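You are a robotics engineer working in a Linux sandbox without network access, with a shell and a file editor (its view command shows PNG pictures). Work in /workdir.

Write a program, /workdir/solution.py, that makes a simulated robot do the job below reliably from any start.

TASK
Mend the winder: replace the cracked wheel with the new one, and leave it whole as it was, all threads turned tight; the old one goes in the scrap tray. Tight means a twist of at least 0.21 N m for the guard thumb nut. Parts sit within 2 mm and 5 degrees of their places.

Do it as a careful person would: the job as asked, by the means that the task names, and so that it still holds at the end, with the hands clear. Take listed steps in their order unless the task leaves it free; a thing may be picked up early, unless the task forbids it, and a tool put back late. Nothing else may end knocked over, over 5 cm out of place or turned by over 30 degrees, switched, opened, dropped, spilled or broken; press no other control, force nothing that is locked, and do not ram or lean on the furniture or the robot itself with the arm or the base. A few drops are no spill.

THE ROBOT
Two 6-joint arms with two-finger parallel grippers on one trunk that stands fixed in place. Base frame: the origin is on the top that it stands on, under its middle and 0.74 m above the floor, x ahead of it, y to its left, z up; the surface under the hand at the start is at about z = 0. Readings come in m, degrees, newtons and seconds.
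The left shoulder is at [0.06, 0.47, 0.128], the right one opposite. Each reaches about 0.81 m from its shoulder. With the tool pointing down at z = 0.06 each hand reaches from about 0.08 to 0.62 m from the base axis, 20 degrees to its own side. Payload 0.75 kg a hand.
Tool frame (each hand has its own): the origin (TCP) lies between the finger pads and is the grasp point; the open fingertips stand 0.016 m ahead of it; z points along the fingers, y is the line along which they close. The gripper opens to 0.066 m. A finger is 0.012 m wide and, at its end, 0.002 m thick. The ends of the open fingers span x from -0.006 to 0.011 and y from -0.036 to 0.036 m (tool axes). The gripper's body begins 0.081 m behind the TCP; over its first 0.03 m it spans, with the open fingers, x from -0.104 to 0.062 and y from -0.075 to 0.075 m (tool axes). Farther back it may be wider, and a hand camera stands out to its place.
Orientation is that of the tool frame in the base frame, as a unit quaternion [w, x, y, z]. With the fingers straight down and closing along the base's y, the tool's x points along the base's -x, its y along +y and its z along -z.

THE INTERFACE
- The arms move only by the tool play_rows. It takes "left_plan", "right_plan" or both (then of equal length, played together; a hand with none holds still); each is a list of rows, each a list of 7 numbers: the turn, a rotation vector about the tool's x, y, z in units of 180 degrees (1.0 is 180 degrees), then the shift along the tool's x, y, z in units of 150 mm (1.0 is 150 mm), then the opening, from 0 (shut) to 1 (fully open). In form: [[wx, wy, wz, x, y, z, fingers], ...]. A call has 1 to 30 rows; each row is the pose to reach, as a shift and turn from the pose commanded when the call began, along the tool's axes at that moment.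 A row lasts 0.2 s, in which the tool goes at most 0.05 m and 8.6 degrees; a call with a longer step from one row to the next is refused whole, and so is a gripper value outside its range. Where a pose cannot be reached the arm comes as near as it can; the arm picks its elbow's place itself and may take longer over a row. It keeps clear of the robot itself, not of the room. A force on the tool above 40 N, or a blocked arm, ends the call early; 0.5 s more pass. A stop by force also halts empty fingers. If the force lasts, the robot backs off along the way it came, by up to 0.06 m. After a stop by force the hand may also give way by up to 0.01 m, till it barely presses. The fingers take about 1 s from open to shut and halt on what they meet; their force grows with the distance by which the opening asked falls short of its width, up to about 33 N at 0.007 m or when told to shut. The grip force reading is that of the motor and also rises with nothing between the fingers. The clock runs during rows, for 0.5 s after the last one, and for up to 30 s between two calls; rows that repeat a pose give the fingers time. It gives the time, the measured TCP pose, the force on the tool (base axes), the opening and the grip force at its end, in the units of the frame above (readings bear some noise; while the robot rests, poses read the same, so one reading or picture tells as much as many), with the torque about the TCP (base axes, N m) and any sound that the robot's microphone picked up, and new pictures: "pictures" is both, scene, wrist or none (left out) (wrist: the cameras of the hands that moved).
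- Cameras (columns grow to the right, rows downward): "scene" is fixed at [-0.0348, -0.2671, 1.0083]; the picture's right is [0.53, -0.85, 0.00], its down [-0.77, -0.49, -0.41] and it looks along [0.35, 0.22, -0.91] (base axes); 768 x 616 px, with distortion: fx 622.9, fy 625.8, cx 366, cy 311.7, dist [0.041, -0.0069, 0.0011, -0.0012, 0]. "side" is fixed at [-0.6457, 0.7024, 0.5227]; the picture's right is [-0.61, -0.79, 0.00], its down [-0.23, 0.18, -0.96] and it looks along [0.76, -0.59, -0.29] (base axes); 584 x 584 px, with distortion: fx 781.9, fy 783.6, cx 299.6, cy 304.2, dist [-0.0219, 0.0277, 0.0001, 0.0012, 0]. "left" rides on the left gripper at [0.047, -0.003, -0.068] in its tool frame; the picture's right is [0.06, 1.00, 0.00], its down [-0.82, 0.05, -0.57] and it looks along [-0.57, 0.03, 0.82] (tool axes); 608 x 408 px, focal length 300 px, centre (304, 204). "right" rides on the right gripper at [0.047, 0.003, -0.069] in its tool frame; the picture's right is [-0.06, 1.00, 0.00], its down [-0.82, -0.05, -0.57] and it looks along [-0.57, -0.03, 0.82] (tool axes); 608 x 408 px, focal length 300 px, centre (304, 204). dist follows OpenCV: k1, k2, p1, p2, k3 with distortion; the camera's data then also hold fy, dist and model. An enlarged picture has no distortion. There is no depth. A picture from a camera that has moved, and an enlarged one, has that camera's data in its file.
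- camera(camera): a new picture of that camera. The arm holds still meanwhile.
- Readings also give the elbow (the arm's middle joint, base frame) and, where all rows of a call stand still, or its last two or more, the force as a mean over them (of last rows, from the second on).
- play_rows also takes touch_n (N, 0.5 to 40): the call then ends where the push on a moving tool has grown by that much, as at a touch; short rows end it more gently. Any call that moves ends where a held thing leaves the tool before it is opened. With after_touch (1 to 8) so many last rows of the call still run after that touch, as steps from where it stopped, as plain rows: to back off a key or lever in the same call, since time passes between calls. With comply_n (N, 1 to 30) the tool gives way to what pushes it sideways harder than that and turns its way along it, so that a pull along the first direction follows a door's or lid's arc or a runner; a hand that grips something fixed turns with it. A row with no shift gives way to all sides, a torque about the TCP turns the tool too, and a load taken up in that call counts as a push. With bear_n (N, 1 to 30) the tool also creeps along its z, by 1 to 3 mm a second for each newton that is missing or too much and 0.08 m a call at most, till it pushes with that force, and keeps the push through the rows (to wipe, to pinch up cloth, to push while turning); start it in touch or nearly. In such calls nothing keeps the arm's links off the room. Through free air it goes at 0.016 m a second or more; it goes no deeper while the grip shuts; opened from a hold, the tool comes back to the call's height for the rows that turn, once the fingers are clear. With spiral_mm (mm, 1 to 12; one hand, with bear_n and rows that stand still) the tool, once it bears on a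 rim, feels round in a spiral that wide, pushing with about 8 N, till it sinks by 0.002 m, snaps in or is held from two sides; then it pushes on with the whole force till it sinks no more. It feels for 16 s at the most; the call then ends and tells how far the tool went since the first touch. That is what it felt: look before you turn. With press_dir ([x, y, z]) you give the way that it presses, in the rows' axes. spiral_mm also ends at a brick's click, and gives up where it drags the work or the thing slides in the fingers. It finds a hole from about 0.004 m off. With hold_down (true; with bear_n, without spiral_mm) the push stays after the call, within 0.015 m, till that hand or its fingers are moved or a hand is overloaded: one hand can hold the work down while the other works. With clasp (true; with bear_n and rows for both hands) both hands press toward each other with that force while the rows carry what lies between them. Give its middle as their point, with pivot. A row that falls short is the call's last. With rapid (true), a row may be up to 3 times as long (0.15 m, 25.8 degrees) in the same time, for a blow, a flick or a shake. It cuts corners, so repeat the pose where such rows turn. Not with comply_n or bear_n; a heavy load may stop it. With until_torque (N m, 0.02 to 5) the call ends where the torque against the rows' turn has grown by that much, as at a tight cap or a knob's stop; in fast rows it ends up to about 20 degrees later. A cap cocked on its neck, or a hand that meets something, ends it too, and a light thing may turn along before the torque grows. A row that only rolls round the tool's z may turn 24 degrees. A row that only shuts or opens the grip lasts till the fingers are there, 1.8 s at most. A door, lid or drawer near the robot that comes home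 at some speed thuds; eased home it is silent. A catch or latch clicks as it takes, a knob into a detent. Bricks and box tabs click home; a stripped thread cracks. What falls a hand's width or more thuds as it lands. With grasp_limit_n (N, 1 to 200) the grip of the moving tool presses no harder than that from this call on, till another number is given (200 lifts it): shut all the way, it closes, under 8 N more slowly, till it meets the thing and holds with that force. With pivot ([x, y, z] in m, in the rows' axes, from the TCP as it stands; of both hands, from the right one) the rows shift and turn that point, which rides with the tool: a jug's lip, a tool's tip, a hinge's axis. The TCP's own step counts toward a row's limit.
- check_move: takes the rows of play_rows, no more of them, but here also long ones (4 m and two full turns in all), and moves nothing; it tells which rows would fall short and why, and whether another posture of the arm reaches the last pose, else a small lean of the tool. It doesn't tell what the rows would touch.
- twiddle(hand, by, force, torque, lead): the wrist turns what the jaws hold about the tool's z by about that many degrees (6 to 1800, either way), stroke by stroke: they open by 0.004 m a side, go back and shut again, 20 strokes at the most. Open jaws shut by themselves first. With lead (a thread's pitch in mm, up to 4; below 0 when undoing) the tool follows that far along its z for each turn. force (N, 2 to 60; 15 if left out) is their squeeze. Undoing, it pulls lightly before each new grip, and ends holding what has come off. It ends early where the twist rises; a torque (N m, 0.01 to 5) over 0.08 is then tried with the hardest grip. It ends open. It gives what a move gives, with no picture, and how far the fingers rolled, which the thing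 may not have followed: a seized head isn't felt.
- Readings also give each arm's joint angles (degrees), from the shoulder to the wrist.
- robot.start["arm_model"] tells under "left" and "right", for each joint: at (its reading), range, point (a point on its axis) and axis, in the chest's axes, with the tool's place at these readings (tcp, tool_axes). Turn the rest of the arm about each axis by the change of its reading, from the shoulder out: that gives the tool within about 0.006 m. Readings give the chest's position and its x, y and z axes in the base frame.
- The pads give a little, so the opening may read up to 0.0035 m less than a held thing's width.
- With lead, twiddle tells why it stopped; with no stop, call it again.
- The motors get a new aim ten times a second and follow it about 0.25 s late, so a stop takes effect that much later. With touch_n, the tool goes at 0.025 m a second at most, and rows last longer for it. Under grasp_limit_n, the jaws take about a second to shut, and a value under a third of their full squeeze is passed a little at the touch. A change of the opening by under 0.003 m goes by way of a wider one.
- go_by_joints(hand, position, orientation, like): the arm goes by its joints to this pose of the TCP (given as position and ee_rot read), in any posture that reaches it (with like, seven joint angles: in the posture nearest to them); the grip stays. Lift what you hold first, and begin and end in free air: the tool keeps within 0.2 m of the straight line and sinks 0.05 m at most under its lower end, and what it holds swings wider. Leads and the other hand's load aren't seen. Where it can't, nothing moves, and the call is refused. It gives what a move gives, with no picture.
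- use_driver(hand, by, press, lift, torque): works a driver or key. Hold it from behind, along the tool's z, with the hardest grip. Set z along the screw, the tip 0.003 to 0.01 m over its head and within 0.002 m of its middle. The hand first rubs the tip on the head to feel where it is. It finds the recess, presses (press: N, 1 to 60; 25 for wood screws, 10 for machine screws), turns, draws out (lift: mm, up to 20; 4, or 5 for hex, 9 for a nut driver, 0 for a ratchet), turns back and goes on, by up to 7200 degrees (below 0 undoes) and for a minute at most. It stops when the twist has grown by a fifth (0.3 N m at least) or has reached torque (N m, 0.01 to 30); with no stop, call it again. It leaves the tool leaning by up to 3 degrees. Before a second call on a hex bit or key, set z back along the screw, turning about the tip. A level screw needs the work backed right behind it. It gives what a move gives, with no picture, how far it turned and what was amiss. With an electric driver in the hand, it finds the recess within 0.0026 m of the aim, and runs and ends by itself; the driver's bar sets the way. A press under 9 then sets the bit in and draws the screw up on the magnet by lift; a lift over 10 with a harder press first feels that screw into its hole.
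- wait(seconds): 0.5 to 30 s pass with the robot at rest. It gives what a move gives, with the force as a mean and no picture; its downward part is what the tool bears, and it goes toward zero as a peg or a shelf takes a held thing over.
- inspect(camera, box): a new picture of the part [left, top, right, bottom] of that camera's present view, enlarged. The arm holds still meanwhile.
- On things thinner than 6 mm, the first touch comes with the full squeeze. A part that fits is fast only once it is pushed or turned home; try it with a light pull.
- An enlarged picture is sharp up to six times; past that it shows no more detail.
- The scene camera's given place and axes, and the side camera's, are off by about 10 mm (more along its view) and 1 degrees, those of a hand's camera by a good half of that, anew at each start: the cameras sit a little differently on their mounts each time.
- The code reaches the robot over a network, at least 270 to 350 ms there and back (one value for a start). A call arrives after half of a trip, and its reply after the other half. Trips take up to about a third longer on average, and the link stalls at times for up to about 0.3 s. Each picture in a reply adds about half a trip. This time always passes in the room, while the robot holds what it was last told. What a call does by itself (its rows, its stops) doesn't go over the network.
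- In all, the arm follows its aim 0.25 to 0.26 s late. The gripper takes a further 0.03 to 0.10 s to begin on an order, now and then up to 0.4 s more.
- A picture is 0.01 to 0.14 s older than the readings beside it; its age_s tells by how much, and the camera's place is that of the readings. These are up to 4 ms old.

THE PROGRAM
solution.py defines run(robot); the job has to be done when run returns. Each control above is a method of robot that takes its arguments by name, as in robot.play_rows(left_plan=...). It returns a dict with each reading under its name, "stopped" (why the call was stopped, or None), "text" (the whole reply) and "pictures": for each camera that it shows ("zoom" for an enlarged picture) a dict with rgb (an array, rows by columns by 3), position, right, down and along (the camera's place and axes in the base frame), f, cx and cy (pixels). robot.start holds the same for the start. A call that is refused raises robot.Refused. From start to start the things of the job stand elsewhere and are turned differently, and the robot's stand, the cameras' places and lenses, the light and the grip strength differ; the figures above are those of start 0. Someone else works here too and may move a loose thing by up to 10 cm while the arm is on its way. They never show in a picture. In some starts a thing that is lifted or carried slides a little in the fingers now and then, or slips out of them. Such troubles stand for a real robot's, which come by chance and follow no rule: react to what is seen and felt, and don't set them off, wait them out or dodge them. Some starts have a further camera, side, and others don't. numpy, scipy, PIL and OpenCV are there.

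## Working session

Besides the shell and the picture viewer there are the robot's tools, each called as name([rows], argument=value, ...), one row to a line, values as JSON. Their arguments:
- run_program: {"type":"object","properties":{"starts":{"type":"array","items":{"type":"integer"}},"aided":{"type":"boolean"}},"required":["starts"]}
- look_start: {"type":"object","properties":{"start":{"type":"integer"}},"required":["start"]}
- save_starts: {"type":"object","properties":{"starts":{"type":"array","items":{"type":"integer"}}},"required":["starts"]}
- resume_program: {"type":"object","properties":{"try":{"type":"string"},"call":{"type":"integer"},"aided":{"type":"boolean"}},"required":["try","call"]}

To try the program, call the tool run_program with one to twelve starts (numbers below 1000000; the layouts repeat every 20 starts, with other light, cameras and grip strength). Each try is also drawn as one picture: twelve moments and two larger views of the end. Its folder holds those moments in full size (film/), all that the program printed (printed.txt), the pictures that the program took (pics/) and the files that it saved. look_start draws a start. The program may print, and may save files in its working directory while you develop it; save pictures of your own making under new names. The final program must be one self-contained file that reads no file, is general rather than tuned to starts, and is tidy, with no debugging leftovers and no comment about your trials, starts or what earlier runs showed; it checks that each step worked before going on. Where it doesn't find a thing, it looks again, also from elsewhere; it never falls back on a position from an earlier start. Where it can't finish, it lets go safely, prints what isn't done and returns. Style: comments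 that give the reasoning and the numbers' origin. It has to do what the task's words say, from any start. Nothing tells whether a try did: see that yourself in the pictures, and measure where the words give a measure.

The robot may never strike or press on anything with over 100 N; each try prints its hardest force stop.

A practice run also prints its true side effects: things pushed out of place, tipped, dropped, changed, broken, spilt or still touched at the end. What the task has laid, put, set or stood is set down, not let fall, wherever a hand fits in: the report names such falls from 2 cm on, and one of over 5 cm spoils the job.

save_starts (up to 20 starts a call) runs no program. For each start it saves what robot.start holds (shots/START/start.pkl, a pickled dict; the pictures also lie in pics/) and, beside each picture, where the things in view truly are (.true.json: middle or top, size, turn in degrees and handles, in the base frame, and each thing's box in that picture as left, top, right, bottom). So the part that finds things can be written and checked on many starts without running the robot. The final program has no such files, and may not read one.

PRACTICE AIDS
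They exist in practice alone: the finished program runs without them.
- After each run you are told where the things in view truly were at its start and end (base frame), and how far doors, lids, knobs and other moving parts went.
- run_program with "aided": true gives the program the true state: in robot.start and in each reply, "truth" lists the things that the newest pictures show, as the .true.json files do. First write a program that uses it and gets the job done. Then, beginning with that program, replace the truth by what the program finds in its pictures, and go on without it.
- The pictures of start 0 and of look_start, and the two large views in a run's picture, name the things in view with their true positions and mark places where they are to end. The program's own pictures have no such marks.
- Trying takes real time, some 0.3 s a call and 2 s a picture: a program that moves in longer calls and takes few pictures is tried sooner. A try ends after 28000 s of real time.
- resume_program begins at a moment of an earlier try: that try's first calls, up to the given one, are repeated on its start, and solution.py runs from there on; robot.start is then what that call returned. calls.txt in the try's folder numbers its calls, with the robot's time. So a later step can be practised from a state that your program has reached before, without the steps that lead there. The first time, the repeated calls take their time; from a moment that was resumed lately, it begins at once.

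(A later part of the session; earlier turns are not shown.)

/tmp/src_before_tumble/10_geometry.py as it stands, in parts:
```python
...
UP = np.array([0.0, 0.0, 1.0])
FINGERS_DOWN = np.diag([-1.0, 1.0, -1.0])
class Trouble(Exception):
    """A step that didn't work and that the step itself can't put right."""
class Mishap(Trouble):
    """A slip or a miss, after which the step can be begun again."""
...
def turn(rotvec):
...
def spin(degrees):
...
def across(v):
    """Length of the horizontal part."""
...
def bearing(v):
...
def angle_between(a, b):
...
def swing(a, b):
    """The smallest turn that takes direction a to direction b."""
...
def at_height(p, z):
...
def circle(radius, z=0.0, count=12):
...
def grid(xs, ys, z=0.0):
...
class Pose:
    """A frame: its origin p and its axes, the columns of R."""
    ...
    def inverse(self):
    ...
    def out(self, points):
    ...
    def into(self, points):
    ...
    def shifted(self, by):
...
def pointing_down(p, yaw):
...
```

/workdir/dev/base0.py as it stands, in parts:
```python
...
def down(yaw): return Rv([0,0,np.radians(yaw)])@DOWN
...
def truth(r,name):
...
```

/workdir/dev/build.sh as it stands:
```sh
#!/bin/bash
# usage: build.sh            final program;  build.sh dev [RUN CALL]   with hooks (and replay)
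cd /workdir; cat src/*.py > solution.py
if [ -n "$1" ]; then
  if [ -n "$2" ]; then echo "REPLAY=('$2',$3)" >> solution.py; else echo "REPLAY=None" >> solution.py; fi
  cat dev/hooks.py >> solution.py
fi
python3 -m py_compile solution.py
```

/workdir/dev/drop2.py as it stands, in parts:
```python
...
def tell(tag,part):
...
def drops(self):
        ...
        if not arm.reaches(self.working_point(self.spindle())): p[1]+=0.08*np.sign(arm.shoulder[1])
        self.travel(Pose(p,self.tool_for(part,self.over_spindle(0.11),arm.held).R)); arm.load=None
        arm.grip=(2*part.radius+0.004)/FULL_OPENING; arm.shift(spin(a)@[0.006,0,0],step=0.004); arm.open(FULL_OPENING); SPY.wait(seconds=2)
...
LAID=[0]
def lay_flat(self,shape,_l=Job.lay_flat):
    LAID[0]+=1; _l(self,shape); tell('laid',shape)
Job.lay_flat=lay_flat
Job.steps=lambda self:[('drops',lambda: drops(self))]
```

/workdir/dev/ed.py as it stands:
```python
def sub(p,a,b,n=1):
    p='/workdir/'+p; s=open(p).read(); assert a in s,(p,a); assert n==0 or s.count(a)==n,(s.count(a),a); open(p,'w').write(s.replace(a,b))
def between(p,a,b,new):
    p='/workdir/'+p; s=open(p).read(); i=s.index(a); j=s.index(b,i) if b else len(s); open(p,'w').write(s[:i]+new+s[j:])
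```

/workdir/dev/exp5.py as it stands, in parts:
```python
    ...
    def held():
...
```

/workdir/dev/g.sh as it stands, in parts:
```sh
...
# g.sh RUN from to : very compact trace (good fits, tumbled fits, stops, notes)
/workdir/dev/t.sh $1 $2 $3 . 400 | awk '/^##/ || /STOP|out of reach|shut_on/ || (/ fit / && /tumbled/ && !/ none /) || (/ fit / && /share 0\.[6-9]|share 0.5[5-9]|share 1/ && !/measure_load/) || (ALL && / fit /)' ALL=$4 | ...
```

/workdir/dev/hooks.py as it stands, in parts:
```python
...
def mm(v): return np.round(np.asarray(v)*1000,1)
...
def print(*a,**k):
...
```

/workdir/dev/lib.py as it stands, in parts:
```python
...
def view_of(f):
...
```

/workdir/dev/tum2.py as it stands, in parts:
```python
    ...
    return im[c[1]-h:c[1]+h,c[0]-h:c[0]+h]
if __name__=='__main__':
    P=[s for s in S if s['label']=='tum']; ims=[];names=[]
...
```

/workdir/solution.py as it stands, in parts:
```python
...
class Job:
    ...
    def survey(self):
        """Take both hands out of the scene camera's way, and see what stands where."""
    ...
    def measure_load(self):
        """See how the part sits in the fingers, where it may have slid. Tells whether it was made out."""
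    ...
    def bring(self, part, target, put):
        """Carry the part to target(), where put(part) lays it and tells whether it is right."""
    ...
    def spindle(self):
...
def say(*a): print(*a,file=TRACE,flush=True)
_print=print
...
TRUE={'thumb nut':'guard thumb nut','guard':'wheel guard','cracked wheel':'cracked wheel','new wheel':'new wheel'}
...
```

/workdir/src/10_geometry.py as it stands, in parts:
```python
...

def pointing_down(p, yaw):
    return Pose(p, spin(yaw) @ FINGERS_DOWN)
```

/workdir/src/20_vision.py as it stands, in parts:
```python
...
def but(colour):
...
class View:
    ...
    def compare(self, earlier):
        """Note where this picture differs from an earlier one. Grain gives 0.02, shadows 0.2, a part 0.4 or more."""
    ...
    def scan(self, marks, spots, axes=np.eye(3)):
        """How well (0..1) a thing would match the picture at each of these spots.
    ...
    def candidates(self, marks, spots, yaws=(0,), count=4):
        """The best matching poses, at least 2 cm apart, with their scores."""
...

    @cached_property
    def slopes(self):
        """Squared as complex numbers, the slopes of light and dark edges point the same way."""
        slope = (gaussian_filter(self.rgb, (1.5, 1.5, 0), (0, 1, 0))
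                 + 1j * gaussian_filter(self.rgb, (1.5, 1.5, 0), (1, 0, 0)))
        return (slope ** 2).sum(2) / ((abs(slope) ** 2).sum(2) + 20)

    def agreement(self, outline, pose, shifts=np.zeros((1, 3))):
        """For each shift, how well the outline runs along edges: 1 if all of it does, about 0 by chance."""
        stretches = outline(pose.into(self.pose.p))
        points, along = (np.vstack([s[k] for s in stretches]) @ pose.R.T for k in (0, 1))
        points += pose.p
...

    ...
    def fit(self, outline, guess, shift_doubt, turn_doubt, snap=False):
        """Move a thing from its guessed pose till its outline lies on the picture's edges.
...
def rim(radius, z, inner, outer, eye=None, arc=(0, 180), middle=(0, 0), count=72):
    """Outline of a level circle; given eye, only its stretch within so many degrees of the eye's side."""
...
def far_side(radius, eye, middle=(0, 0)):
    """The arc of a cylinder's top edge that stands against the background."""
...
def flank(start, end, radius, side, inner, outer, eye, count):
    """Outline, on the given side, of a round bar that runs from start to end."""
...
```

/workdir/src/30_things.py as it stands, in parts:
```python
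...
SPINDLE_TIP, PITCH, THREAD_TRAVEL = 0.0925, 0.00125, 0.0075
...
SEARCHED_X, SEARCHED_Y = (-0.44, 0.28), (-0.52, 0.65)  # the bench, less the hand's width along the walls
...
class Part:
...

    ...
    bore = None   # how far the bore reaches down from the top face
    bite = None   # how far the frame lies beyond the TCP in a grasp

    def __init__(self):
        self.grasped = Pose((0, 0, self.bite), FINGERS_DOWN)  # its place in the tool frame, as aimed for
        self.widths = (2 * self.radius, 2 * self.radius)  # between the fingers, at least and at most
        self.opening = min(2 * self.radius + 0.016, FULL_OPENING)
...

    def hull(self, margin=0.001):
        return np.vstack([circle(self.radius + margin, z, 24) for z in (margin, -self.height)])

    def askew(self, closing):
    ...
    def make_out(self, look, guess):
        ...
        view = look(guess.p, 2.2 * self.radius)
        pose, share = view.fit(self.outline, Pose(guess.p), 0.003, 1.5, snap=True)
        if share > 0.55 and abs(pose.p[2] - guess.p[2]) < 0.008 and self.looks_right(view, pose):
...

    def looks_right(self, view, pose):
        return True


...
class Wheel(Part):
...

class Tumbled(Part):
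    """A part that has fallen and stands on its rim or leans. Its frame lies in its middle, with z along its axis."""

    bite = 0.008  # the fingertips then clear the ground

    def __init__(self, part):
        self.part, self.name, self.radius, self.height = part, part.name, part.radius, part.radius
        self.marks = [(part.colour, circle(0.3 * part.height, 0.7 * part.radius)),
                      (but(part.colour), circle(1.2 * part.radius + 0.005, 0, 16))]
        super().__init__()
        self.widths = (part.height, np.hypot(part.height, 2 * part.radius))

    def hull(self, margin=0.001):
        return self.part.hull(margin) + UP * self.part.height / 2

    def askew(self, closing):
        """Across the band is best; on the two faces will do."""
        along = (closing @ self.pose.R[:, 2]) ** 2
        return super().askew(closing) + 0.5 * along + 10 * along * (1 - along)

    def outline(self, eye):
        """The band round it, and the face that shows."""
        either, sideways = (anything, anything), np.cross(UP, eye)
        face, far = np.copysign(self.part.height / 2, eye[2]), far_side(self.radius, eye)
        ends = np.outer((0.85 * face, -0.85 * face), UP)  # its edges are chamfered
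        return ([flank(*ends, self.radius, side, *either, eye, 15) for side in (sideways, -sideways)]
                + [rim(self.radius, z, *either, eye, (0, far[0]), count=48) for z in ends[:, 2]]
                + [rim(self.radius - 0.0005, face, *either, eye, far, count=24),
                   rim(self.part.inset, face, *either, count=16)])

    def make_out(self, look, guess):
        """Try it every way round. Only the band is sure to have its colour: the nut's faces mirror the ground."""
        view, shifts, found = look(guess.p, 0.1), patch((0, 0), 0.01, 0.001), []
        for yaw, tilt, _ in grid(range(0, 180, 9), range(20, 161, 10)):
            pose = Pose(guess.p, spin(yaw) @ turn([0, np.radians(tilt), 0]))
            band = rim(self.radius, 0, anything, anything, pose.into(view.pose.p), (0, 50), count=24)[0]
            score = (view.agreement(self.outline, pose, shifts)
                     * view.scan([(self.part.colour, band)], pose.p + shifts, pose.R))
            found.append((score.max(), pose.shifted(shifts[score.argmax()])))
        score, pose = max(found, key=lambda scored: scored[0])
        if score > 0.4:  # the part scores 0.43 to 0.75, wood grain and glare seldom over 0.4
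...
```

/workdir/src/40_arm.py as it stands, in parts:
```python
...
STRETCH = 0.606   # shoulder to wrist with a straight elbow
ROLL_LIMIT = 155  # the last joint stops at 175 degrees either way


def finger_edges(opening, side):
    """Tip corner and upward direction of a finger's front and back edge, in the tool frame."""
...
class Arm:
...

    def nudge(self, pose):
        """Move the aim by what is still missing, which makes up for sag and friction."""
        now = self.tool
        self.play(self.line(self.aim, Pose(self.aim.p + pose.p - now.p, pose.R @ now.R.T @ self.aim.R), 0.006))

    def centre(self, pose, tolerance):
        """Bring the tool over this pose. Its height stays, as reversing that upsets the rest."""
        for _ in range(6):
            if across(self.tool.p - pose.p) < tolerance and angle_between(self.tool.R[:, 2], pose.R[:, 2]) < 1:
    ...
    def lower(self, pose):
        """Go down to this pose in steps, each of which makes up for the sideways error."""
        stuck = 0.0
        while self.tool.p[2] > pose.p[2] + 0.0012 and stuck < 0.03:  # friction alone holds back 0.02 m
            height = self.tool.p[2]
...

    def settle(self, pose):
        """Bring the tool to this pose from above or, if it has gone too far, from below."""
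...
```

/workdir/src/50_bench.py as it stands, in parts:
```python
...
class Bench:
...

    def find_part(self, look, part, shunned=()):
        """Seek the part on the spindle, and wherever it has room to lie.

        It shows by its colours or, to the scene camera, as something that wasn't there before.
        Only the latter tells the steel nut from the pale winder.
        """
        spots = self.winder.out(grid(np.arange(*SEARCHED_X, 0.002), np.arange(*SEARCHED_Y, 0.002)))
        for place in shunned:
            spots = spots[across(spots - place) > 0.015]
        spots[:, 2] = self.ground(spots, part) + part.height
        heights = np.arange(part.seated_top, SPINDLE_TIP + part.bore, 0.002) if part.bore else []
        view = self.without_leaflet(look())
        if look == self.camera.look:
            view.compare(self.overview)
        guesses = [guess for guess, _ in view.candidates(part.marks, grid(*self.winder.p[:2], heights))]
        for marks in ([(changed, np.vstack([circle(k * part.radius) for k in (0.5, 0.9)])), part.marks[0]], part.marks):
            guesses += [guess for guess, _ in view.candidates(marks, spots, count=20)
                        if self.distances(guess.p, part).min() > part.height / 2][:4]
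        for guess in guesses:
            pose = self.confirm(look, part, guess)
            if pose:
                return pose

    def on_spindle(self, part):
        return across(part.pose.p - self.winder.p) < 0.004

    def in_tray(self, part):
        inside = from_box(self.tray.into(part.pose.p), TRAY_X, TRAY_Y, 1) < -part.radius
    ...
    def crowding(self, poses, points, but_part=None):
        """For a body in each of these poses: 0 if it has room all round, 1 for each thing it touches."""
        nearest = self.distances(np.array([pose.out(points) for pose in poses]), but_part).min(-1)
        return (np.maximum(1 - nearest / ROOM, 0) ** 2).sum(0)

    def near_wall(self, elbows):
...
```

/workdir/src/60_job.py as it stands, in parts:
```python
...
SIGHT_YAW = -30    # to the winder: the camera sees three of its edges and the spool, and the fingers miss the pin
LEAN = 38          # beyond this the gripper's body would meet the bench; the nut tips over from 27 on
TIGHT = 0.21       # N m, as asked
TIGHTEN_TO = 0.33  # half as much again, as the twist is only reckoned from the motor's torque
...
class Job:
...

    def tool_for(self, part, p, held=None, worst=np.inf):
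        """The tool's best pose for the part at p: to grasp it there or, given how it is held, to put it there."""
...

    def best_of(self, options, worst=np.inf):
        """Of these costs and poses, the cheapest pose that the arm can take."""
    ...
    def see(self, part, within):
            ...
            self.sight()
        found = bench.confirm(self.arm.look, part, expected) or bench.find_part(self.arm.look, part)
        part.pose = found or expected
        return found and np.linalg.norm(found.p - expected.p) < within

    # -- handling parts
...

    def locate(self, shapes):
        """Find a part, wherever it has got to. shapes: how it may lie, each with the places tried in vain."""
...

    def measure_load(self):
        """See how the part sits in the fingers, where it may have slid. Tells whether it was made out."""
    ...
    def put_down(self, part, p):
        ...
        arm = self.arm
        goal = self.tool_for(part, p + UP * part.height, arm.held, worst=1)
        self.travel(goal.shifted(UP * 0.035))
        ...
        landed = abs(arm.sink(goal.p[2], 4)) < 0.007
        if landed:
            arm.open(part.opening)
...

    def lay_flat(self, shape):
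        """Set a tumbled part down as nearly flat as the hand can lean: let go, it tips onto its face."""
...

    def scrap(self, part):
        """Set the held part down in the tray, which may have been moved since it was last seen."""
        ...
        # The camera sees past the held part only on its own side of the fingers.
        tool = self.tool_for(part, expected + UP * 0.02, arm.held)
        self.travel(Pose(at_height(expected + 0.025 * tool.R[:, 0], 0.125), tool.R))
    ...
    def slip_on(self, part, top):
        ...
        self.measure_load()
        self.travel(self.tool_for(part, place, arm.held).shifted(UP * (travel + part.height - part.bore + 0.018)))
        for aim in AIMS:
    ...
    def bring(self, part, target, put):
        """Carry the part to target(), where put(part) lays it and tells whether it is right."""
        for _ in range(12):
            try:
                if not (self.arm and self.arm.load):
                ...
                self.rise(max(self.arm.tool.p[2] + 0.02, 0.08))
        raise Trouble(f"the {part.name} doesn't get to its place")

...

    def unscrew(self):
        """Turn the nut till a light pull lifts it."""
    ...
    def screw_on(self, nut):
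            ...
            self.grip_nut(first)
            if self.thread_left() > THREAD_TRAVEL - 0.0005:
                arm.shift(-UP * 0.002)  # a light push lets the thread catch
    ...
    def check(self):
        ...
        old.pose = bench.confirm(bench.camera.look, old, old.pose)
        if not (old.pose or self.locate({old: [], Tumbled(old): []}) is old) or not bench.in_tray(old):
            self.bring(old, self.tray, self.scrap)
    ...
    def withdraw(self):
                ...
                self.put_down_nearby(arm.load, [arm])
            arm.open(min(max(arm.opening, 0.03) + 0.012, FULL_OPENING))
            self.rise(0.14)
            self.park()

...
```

```bash
cd /workdir && cp -r src /tmp/src_before_flip && cat > /tmp/e1.py <<'E'
import sys; sys.path.insert(0,'/workdir/dev')
from ed import *
# geometry
sub('src/10_geometry.py','''def pointing_down(p, yaw):
    return Pose(p, spin(yaw) @ FINGERS_DOWN)
''','''def pointing_down(p, yaw, lean=0):
    """A pose of the tool. It leans about the fingers' closing line; a lean above 0 takes the camera's side down."""
    return Pose(p, spin(yaw) @ FINGERS_DOWN @ turn([0, -np.radians(lean), 0]))
''')
# things
sub('src/30_things.py','''    bite = None   # how far the frame lies beyond the TCP in a grasp

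    def __init__(self):
        self.grasped = Pose((0, 0, self.bite), FINGERS_DOWN)  # its place in the tool frame, as aimed for
''','''    bite = None   # how far the frame lies beyond the TCP in a grasp
    upside_down = False

    def __init__(self):
''')
sub('src/30_things.py','''    def hull(self, margin=0.001):
        return np.vstack([circle(self.radius + margin, z, 24) for z in (margin, -self.height)])
''','''    @cached_property
    def tumbled(self):
        return Tumbled(self)

    def hull(self, margin=0.001):
        return np.vstack([circle(self.radius + margin, z, 24) for z in (margin, -self.height)])

    def level(self, held):
        """Given how it sits in the tool frame: the frame there that is to be level when it is set down."""
        return held
''')
between('src/30_things.py','        pose, share = view.fit(self.outline, Pose(guess.p), 0.003','    def looks_right','''        for doubt in (0.003, 0.006):
            pose, share = view.fit(self.outline, Pose(guess.p), doubt, 1.5, snap=True)
            if share > 0.55 and abs(pose.p[2] - guess.p[2]) < 2.5 * doubt and self.looks_right(view, pose):
                return pose

''')
between('src/30_things.py','class Tumbled(Part):',None,'''class Tumbled(Part):
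    """A part that stands on its rim or leans. Its frame lies in its middle, with z toward its top face."""

    bite = 0.008  # the fingertips then clear the ground

    def __init__(self, part):
        self.part, self.name, self.radius, self.height = part, part.name, part.radius, part.radius
        self.marks = [(part.colour, circle(0.3 * part.height, 0.7 * part.radius)),
                      (but(part.colour), circle(1.2 * part.radius + 0.005, 0, 16))]
        super().__init__()
        self.widths = (part.height, np.hypot(part.height, 2 * part.radius))

    def hull(self, margin=0.001):
        return self.part.hull(margin) + UP * self.part.height / 2

    def level(self, held):
        """Its top face comes as nearly up as the hand can lean."""
        axis = held.R[:, 2]
        lean = np.clip(np.degrees(np.arctan2(-axis[0], -axis[2])), *LEANS)
        return Pose(held.p, pointing_down(held.p, 0, lean).R.T)

    def topple(self):
        """Let go at a slant, it falls on the face that is down, unless its middle lies over its rim."""
        part, rise = self.part, self.pose.R[2, 2]
        if abs(rise) > part.height / np.hypot(part.height, 2 * part.radius):
            part.pose, part.upside_down, self.pose = Pose(at_height(self.pose.p, part.height)), rise < 0, None

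    def askew(self, closing):
        """Across the band is best; on the two faces will do."""
        along = (closing @ self.pose.R[:, 2]) ** 2
        return super().askew(closing) + 0.5 * along + 10 * along * (1 - along)

    def outline(self, eye):
        """The circle on the face that shows, and that face's edge or, from the side, the band and its knurling."""
        either, sideways = (anything, anything), np.cross(UP, eye)
        face = np.copysign(self.part.height / 2, eye[2])
        inset = rim(self.part.inset, face, *either, count=12)
        if across(eye) < 0.7 * abs(eye[2]):
            return [inset, rim(self.radius - 0.0005, face, *either, count=60)]
        ends = np.outer((0.85 * face, -0.85 * face), UP)  # its edges are chamfered
        ribs = [spin(bearing(eye) + angle) @ [self.radius, 0, 0] for angle in range(-50, 51, 25)]
        return ([inset] + [flank(*ends, self.radius, side, *either, eye, 12) for side in (sideways, -sideways)]
                + [rim(self.radius, z, *either, eye, (0, far_side(self.radius, eye)[0]), count=48) for z in ends[:, 2]]
                + [flank(*(0.6 * ends + rib), 0.0, sideways, *either, eye, 5) for rib in ribs])

    def make_out(self, look, guess):
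        """Try it every way round. Only the band is sure to have its colour: the nut's faces mirror the ground."""
        view = look(guess.p, 0.1)

        def best(poses, shifts, count):
            found = []
            for pose in poses:
                band = rim(self.radius, 0, anything, anything, pose.into(view.pose.p), (0, 60), count=24)[0]
                colour = view.scan([(self.part.colour, band)], pose.p + shifts, pose.R)
                likely = colour >= min(0.6, colour.max())
                score = view.agreement(self.outline, pose, shifts[likely]) * colour[likely]
                score -= 0.01 * (((pose.p + shifts[likely] - guess.p) / [0.01, 0.01, 0.003]) ** 2).sum(1)
                score -= 0.08 * min(3 * abs(pose.R[2, 2]), 1)  # it can lean only against something
                found.append((score.max(), pose.shifted(shifts[likely][score.argmax()])))
            return sorted(found, key=lambda scored: -scored[0])[:count]

        found = best([Pose(guess.p, spin(yaw) @ turn([0, np.radians(tilt), 0]))
                      for yaw, tilt, _ in grid(range(0, 180, 10), range(40, 141, 25))], patch((0, 0), 0.012, 0.0015), 5)
        sideways = np.linspace(-0.001, 0.001, 5)
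        shifts = grid(sideways, sideways, (-0.004, 0, 0.004)) @ swing(UP, guess.p - view.pose.p).T
        for count in (3, 1):
            found = best([Pose(pose.p, spin(yaw) @ pose.R @ turn([0, np.radians(tilt), 0]))
                          for _, pose in found for yaw, tilt, _ in grid((-4, 0, 4), (-6, 0, 6))], shifts, count)
        score, pose = found[0]
        # It scores 0.4 to 0.65, but 0.3 in the shade of the hand. Its faces look alike, so the guess says which is up.
        if score > (0.25 if np.linalg.norm(guess.p - view.pose.p) < 0.2 else 0.35):
            return pose if pose.R[:, 2] @ guess.R[:, 2] > 0 else pose @ Pose(R=FINGERS_DOWN)
''')
# arm
sub('src/40_arm.py','''ROLL_LIMIT = 155  # the last joint stops at 175 degrees either way
''','''ROLL_LIMIT = 155  # the last joint stops at 175 degrees either way
LEANS = (-36, 45)  # farther than this, the gripper's body would meet the bench
TRAIL = 0.018     # in free air the tool trails its aim by up to 0.012 m
''')
between('src/40_arm.py','    def nudge(self','    def centre','''    def nudge(self, pose):
        """Move the aim by what is still missing, which makes up for sag and friction."""
        now = self.tool
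        aim = Pose(self.aim.p + pose.p - now.p, pose.R @ now.R.T @ self.aim.R)
        if not self.play(self.line(self.aim, aim, 0.006)) or across(self.aim.p - self.read.p) > TRAIL:
            raise Mishap(f"the {self.side} hand is caught on something")

''')
between('src/40_arm.py','        stuck = 0.0\n','    def settle','''        while self.tool.p[2] > pose.p[2] + 0.0012 and self.read.p[2] - self.aim.p[2] < TRAIL:
            self.nudge(Pose(at_height(pose.p, max(self.tool.p[2] - 0.006, pose.p[2])), pose.R))

''')
# bench
between('src/50_bench.py','    def find_part(self','    def on_spindle','''    def find_part(self, look, part, shunned=()):
        """Seek the part on the spindle, and wherever it has room to lie but wasn't sought twice in vain.

        It shows by its colours or, to the scene camera, as something that wasn't there before.
        Only the latter tells the steel nut from the pale winder, or a tumbled part from other things.
        """
        spots = self.winder.out(grid(np.arange(*SEARCHED_X, 0.002), np.arange(*SEARCHED_Y, 0.002)))
        spots = spots[sum((across(spots - place) < 0.015 for place in shunned), np.zeros(len(spots))) < 2]
        view, cues = self.without_leaflet(look()), [part.marks]
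        if look == self.camera.look:
            view.compare(self.overview)
            fresh = [(changed, np.vstack([circle(k * part.radius) for k in (0.5, 0.9)])), part.marks[0]]
            cues = [fresh] if isinstance(part, Tumbled) else [fresh, part.marks]
        elif isinstance(part, Tumbled):
            spots = spots[across(spots - self.winder.p) < 0.3]  # other things stand farther out
        spots[:, 2] = self.ground(spots, part) + part.height
        heights = np.arange(part.seated_top, SPINDLE_TIP + part.bore, 0.002) if part.bore else []
        guesses = [guess for guess, _ in view.candidates(part.marks, grid(*self.winder.p[:2], heights))]
        for marks in cues:
            guesses += [guess for guess, _ in view.candidates(marks, spots, count=20)
                        if self.distances(guess.p, part).min() > part.height / 2][:4]
        for guess in guesses:
            pose = self.confirm(look, part, guess)
            if pose:
                return pose

''')
sub('src/50_bench.py','''        """For a body in each of these poses: 0 if it has room all round, 1 for each thing it touches."""
        nearest = self.distances(np.array([pose.out(points) for pose in poses]), but_part).min(-1)
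        return (np.maximum(1 - nearest / ROOM, 0) ** 2).sum(0)
''','''        """For a body in each of these poses: 0 if it has room all round, 1 for each thing it touches, or more."""
        nearest = self.distances(np.array([pose.out(points) for pose in poses]), but_part).min(-1)
        return (np.maximum(1 - nearest / ROOM, 0) ** 2 + 200 * np.maximum(-nearest, 0)).sum(0)
''')
# job
J='src/60_job.py'
sub(J,"LEAN = 38          # beyond this the gripper's body would meet the bench; the nut tips over from 27 on\n","")
between(J,'    def tool_for(','    def best_of','''    def rated(self, part, p, poses_at):
        """The tool's poses for the part at p, at every yaw, each with a cost for lack of room and for the turn."""
        arm, winder = self.arm, self.bench.winder
        at_spindle = across(p - winder.p) < 0.01
        liked = bearing(winder.R[:, 0]) + SIGHT_YAW if at_spindle else arm.heading(p) + arm.roll(arm.tool)
        sight_line = np.linspace(arm.mount.p, [part.radius, 0, 0.005], 12)
        points = np.vstack([hand_points(part.opening), sight_line])
        for swung in range(-180, 180, 10):
            tool = poses_at(liked + swung)
            crowding = self.bench.crowding([tool.shifted(UP * z) for z in (0, 0.025, HOVER)], points, part).max()
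            yield crowding + abs(swung) / (200 if at_spindle else 1000), tool

    def tool_to_put(self, part, p, worst=np.inf):
        """The tool's best pose to put the held part's frame at p."""
        level = part.level(self.arm.held).inverse()
        return self.best_of(self.rated(part, p, lambda yaw: Pose(p, spin(yaw)) @ level), worst)

    def tool_to_grasp(self, part):
        """The tool's best pose to grasp the part. It leans to get at it beside something, or to turn it over."""
        p, options = part.pose.p, []

        def tool_at(yaw):  # it leans about the middle of the pads, 0.006 m below the part's frame
            tool = self.arm.within_reach(pointing_down(p + UP * (part.bite + 0.02), yaw, lean))
            return Pose(p - UP * 0.006 - tool.R[:, 2] * (part.bite + 0.006), tool.R)

        for lean in [0] if self.bench.on_spindle(part) else [0, LEANS[0] / 2, LEANS[0]]:
            off = abs(lean - LEANS[0] * part.upside_down)
            options += [(cost + part.askew(tool.R[:, 1]) + 0.15 * np.sqrt(off), tool)
                        for cost, tool in self.rated(part, p, tool_at)]
        return self.best_of(options, 6)

''')
sub(J,"def best_of(self, options, worst=np.inf):","def best_of(self, options, worst):")
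sub(J,'''        found = bench.confirm(self.arm.look, part, expected) or bench.find_part(self.arm.look, part)
''','''        found = bench.confirm(self.arm.look, part, expected)
        if not found and not isinstance(part, Tumbled):
            found = bench.find_part(self.arm.look, part)
''')
between(J,'    def locate(self','    def measure_load','''    def locate(self, part, shunned):
        """Find the part, flat or tumbled, wherever it has got to. shunned lists the places tried in vain."""
        def find(look):
            for shape in (part, part.tumbled):
                shape.pose = self.bench.find_part(look, shape, [p for tried, p in shunned if tried is shape])
                if shape.pose:
                    return shape
        return self.search(f"the {part.name}", find)

    def pick(self, part, target):
        """Lift the part, flat or tumbled, with the arm that suits the target."""
        shunned = []
        for _ in range(10):
            shape = part if part.pose else part.tumbled if part.tumbled.pose else self.locate(part, shunned)
            self.take_over(self.arm_for(shape.pose.p, target))
            arm, expected = self.arm, shape.pose
            arm.open(FULL_OPENING)
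            self.travel(self.tool_to_grasp(shape).shifted(UP * HOVER))
            if not self.see(shape, 0.012):
                if shape.pose is expected:
                    shunned.append((shape, expected.p))
                    shape.pose = None
            elif self.unscrew() if shape is self.nut and self.bench.on_spindle(shape) else self.grasp(shape):
                return self.lift(shape)
            else:
                self.back_off(shape.pose.p[2] + HOVER)
        raise Trouble(f"the {part.name} can't be grasped")

    def grasp(self, part):
        """Lower the open fingers round the part, with a look before they pass its top and one at the end."""
        arm = self.arm
        arm.open(part.opening)
        grasp = self.tool_to_grasp(part)
        if angle_between(grasp.R[:, 0], arm.tool.R[:, 0]) > 15:
            self.travel(grasp.shifted(UP * HOVER))
        for above, within in ((0.018, 0.007), (0.0, 0.005)):
            goal = grasp.shifted(UP * above)
            arm.centre(goal, 0.002)
            arm.lower(goal)
            expected = part.pose.p
            if not self.see(part, within):
                return False
            grasp = grasp.shifted(part.pose.p - expected)
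        arm.settle(grasp)
        return arm.tool.p[2] < grasp.p[2] + 0.004 and arm.shut_on(part)

    def lift(self, part):
        """Take the gripped part clear of where it lay."""
        arm = self.arm
        clear = SPINDLE_TIP + 0.012 if self.bench.on_spindle(part) else part.pose.p[2] + 0.015
        arm.load, part.pose = part, None
        self.rise(clear + part.height + arm.held.p[2])

    def back_off(self, height):
        """Let go of anything but the load, and rise."""
        arm = self.arm
        if not arm.load:
            arm.open(min(max(arm.opening, 0.03) + 0.008, FULL_OPENING))
        self.rise(height)

''')
between(J,'''        goal = self.tool_for(part, p + UP * part.height, arm.held, worst=1)''','''        if landed:''','''        height = -part.level(arm.held).into(arm.held.out(part.hull(0)))[:, 2].min()
        goal = self.tool_to_put(part, p + UP * height, worst=1)
        self.travel(goal.shifted(UP * 0.035))
        arm.lower(goal.shifted(UP * 0.012))
        landed = abs(arm.sink(goal.p[2], 4)) < 0.01
''')
between(J,'    def lay_flat(','    def scrap(','''    def turn_up(self, part):
        """Set a part down with its top face as nearly up as may be: from upside down on its rim, from there flat."""
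        arm = self.arm
        if arm.load is part:
            arm.load, part.upside_down = part.tumbled, False
            arm.held = arm.held @ Pose(-UP * part.height / 2, FINGERS_DOWN)
        self.put_down_nearby(part.tumbled, [arm])
        part.tumbled.topple()

''')
sub(J,"tool = self.tool_for(part, expected + UP * 0.02, arm.held)","tool = self.tool_to_put(part, expected + UP * 0.02)")
sub(J,"self.tool_for(part, place, arm.held)","self.tool_to_put(part, place)",2)
between(J,'        for _ in range(12):\n            try:',"        raise Trouble(f\"the {part.name} doesn't get to its place\")",'''        for _ in range(20):
            try:
                if not (self.arm and self.arm.load):
                    self.pick(part, target())
                arm = self.arm
                leaning = angle_between(arm.held.R[:, 2], -UP) > 15
                if arm.load is not part or part.upside_down and leaning:
                    self.turn_up(part)
                elif self.arm_for(target(), arm.tool.p) is not arm and not arm.reaches(self.working_point(target())):
                    self.set_aside(part, self.arms)  # for the other arm to take
                elif part.upside_down or leaning:
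                    self.set_aside(part)  # for a better grip
                elif put(part):
                    return
            except Mishap as mishap:
                print(f"{mishap}; trying again")
                self.back_off(max(self.arm.tool.p[2] + 0.02, 0.08))
''')
between(J,'    def unscrew(self','            if self.thread_left() > THREAD_TRAVEL - 0.0005','''    def comes_off(self):
        """Whether a light pull lifts the gripped nut."""
        arm = self.arm
        before = arm.tool.p[2]
        arm.shift(UP * 0.022, step=0.004, touch_n=12)
        return arm.tool.p[2] > before + 0.004

    def unscrew(self):
        arm = self.arm
        self.grip_nut(arm.roll(arm.read))
        first, last = arm.roll_range()
        for _ in range(30):
            self.grip_nut(first)
            near_end = self.nut.upside_down or self.thread_left() > THREAD_TRAVEL - 0.002
            self.turn_nut(last - first)
            if near_end and self.comes_off():
                return True
        raise Trouble("the nut doesn't come off")

    def screw_on(self, nut):
        arm = self.arm
        self.slip_on(nut, nut.seated_top + THREAD_TRAVEL)
        last, first = arm.roll_range()
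        for stroke in range(30):
            self.grip_nut(first)
            if stroke < 3 and self.thread_left() < 0.003 and self.comes_off():
                nut.upside_down = True  # only then does it slide down past the thread
                self.lift(nut)
                return False
''')
sub(J,"self.locate({old: [], Tumbled(old): []}) is old","self.locate(old, []) is old")
sub(J,'''            arm.open(min(max(arm.opening, 0.03) + 0.012, FULL_OPENING))
            self.rise(0.14)
''','''            self.back_off(0.14)
''')
# dev
sub('dev/drop2.py',"self.tool_for(part,self.over_spindle(0.11),arm.held)","self.tool_to_put(part,self.over_spindle(0.11))")
sub('dev/drop2.py',"def lay_flat(self,shape,_l=Job.lay_flat):\n    LAID[0]+=1; _l(self,shape); tell('laid',shape)\nJob.lay_flat=lay_flat","def lay_flat(self,shape,_l=Job.turn_up):\n    LAID[0]+=1; _l(self,shape); tell('laid',shape)\nJob.turn_up=lay_flat")
E
python3 /tmp/e1.py && dev/build.sh && grep -n "grasped\b" src/*.py; cat > dev/tum4.py <<'E'
from tum2 import *
from multiprocessing import Pool
def one(s):
    v=view_of(s); t=time.time(); pose=sh.make_out(lambda *a:v,Pose(s['guess'][0]))
    if not pose: return None
    ax=[spin(s['yaw'])@turn([0,np.radians(k*s['tilt']),0])@UP for k in (1,-1)]
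    return pose,min(min(angle_between(a,pose.R[:,2]),angle_between(-a,pose.R[:,2])) for a in ax),time.time()-t
if __name__=='__main__':
    seen=set(); U=[]
    for s in S:
        key=(s['run'],tuple(np.round(s['guess'][0]/0.004)),tuple(np.round(s['cam'][0]/0.01)))
        if key not in seen and s['label'] in('tum','no') and (s['label']!='no' or across(s['guess'][0]-[0.2,0,0])<0.3): seen.add(key); U.append(s)
    with Pool(2) as p: R=p.map(one,U,4)
    P=[(s,r) for s,r in zip(U,R) if s['label']=='tum']
    print('missed',[(s['run'][-3:],s['n']) for s,r in P if not r],'of',len(P))
    print(' '.join('%s:%d %.0f/%s'%(s['run'][-3:],s['n'],r[1],mm(r[0].p-s['true']).round().astype(int).tolist()) for s,r in P if r and (r[1]>12 or abs(r[0].p-s['true']).max()>0.005)).replace(', ',','))
    print('false',sum(bool(r) for s,r in zip(U,R) if s['label']=='no'),'of',len(U)-len(P),'time',np.mean([r[2] for r in R if r]))
E
export OMP_NUM_THREADS=1 OPENBLAS_NUM_THREADS=1; python3 dev/tum4.py
```

```text
src/60_job.py:252:        raise Trouble(f"the {part.name} can't be grasped")
missed [('131', 253), ('131', 320)] of 69
123:180 33/[2,-6,0] 123:186 17/[0,0,0] 123:198 22/[-2,0,0] 123:206 21/[-2,0,0] 123:221 18/[-2,0,0] 124:130 0/[-2,8,0] 124:142 2/[-1,7,0] 124:144 2/[0,8,0] 124:151 2/[-4,6,4] 124:163 0/[-3,7,3] 124:182 4/[-3,6,4] 124:191 2/[-4,7,4] 124:230 2/[-4,7,4] 124:247 4/[-3,6,3] 124:254 0/[-2,7,0] 124:279 0/[-4,6,4] 124:290 0/[-3,6,4] 124:292 2/[-2,7,3] 125:359 5/[-7,-7,26] 125:365 1/[-1,7,22] 125:378 1/[-2,8,19] 125:386 1/[-1,8,22] 125:399 1/[-2,9,19] 125:407 1/[-2,8,22] 125:427 1/[2,9,22] 125:438 3/[1,9,19] 125:445 6/[-2,12,18] 131:514 12/[8,-1,-4] 131:516 12/[8,-1,-3]
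false 21 of 82 time 0.29811532389033923
```

```bash
cd /workdir && cat > /tmp/e2.py <<'E'
import sys; sys.path.insert(0,'/workdir/dev')
from ed import *
T='src/30_things.py'
sub(T,"score -= 0.01 * (((pose.p + shifts[likely] - guess.p) / [0.01, 0.01, 0.003]) ** 2).sum(1)","score -= 0.01 * np.linalg.norm((pose.p + shifts[likely] - guess.p) / [0.01, 0.01, 0.004], axis=1)")
between(T,"        found = best([Pose(guess.p, spin(yaw)","        for count in (3, 1):",'''        sight, coarse, fine = swing(UP, guess.p - view.pose.p), np.linspace(-0.012, 0.012, 17), np.linspace(-0.001, 0.001, 5)
        found = best([Pose(guess.p, spin(yaw) @ turn([0, np.radians(tilt), 0]))
                      for yaw, tilt, _ in grid(range(0, 180, 10), range(40, 141, 25))],
                     grid(coarse, coarse, 2 * coarse[::4]) @ sight.T, 5)
        shifts = grid(fine, fine, 4 * fine[::2]) @ sight.T
''')
E
python3 /tmp/e2.py; export OMP_NUM_THREADS=1 OPENBLAS_NUM_THREADS=1; python3 dev/tum4.py
```

```text
missed [('131', 253), ('131', 320)] of 69
123:180 32/[2,-6,0] 123:186 17/[-1,0,4] 123:198 22/[-3,-1,-3] 123:206 23/[-3,-1,-3] 123:221 17/[-2,0,1] 124:130 2/[-3,8,0] 124:142 0/[-3,6,4] 124:144 2/[-3,6,4] 124:151 2/[-5,5,7] 124:163 2/[-2,6,4] 124:182 0/[-4,6,5] 124:191 2/[-4,6,6] 124:230 2/[-5,6,6] 124:247 0/[-3,5,3] 124:254 0/[-4,7,6] 124:279 0/[-5,6,8] 124:290 0/[-2,7,2] 124:292 0/[0,8,-3] 125:359 5/[-4,-5,19] 125:365 1/[0,6,15] 125:407 7/[1,3,10] 127:215 3/[-1,-2,8] 130:318 1/[1,-2,6] 131:514 12/[9,-1,-6] 131:516 8/[8,1,-2]
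false 28 of 82 time 0.62535534908897
```

```bash
cd /workdir && cat > dev/drop2.py <<'E'

# practice only: drop the nut on purpose again and again, to try the recovery
RNG=np.random.default_rng(int(time.time()*1e6)%2**31); ROUNDS=4
def tell(tag,part):
    JOB.bench.camera.look(); t=SPY.truth.get(TRUE[part.name]); c=mm(np.array(t['centre'])-SPY.spindle).round().astype(int)
    say('##',tag,c,t['tilt']); return '%s %s t%d%s'%(tag,c,t['tilt'],'' if t['n']>=SPY.n else ' stale')
def right_way_up(part):
    JOB.measure_load(); part.upside_down=SPY.truth.get(TRUE[part.name])['tilt']>90; LAID.append('U' if part.upside_down else 'ok'); return not part.upside_down
def drops(self):
    part=self.nut; self.survey(); self.bring(part,self.spindle,right_way_up)
    for k in range(ROUNDS):
        arm=self.arm; a=RNG.uniform(0,360); r=RNG.choice([RNG.uniform(0,0.02),RNG.uniform(0.02,0.05)]); n0=SPY.n; LAID.clear()
        p=self.over_spindle(RNG.uniform(0.125,0.14))+spin(a)@[r,0,0]
        if not arm.reaches(self.working_point(self.spindle())): p[1]+=0.08*np.sign(arm.shoulder[1])
        with suppress(Mishap):
            self.travel(Pose(p,self.tool_to_put(part,self.over_spindle(0.11)).R)); arm.load=None
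            arm.grip=(2*part.radius+0.004)/FULL_OPENING; arm.shift(spin(a)@[0.006,0,0],step=0.004)
        arm.open(FULL_OPENING); SPY.wait(seconds=2)
        line=tell('fell',part)
        if SPY.truth[TRUE[part.name]]['centre'][2]<-0.05: _print(line); return
        try: self.bring(part,self.spindle,right_way_up if k<ROUNDS-1 else self.screw_on)
        except Trouble as e: _print(line,*LAID,'FAILED',n0); raise
        _print(line,*LAID,n0,'+%d'%(SPY.n-n0))
LAID=[]
def turn_up(self,part,_l=Job.turn_up):
    _l(self,part); LAID.append(tell('laid',part).split()[-1])
Job.turn_up=turn_up
Job.steps=lambda self:[('drops',lambda: drops(self))]
E
dev/build.sh dev && cat dev/drop2.py >> solution.py && python3 -m py_compile solution.py
```

```text
(no output)
```

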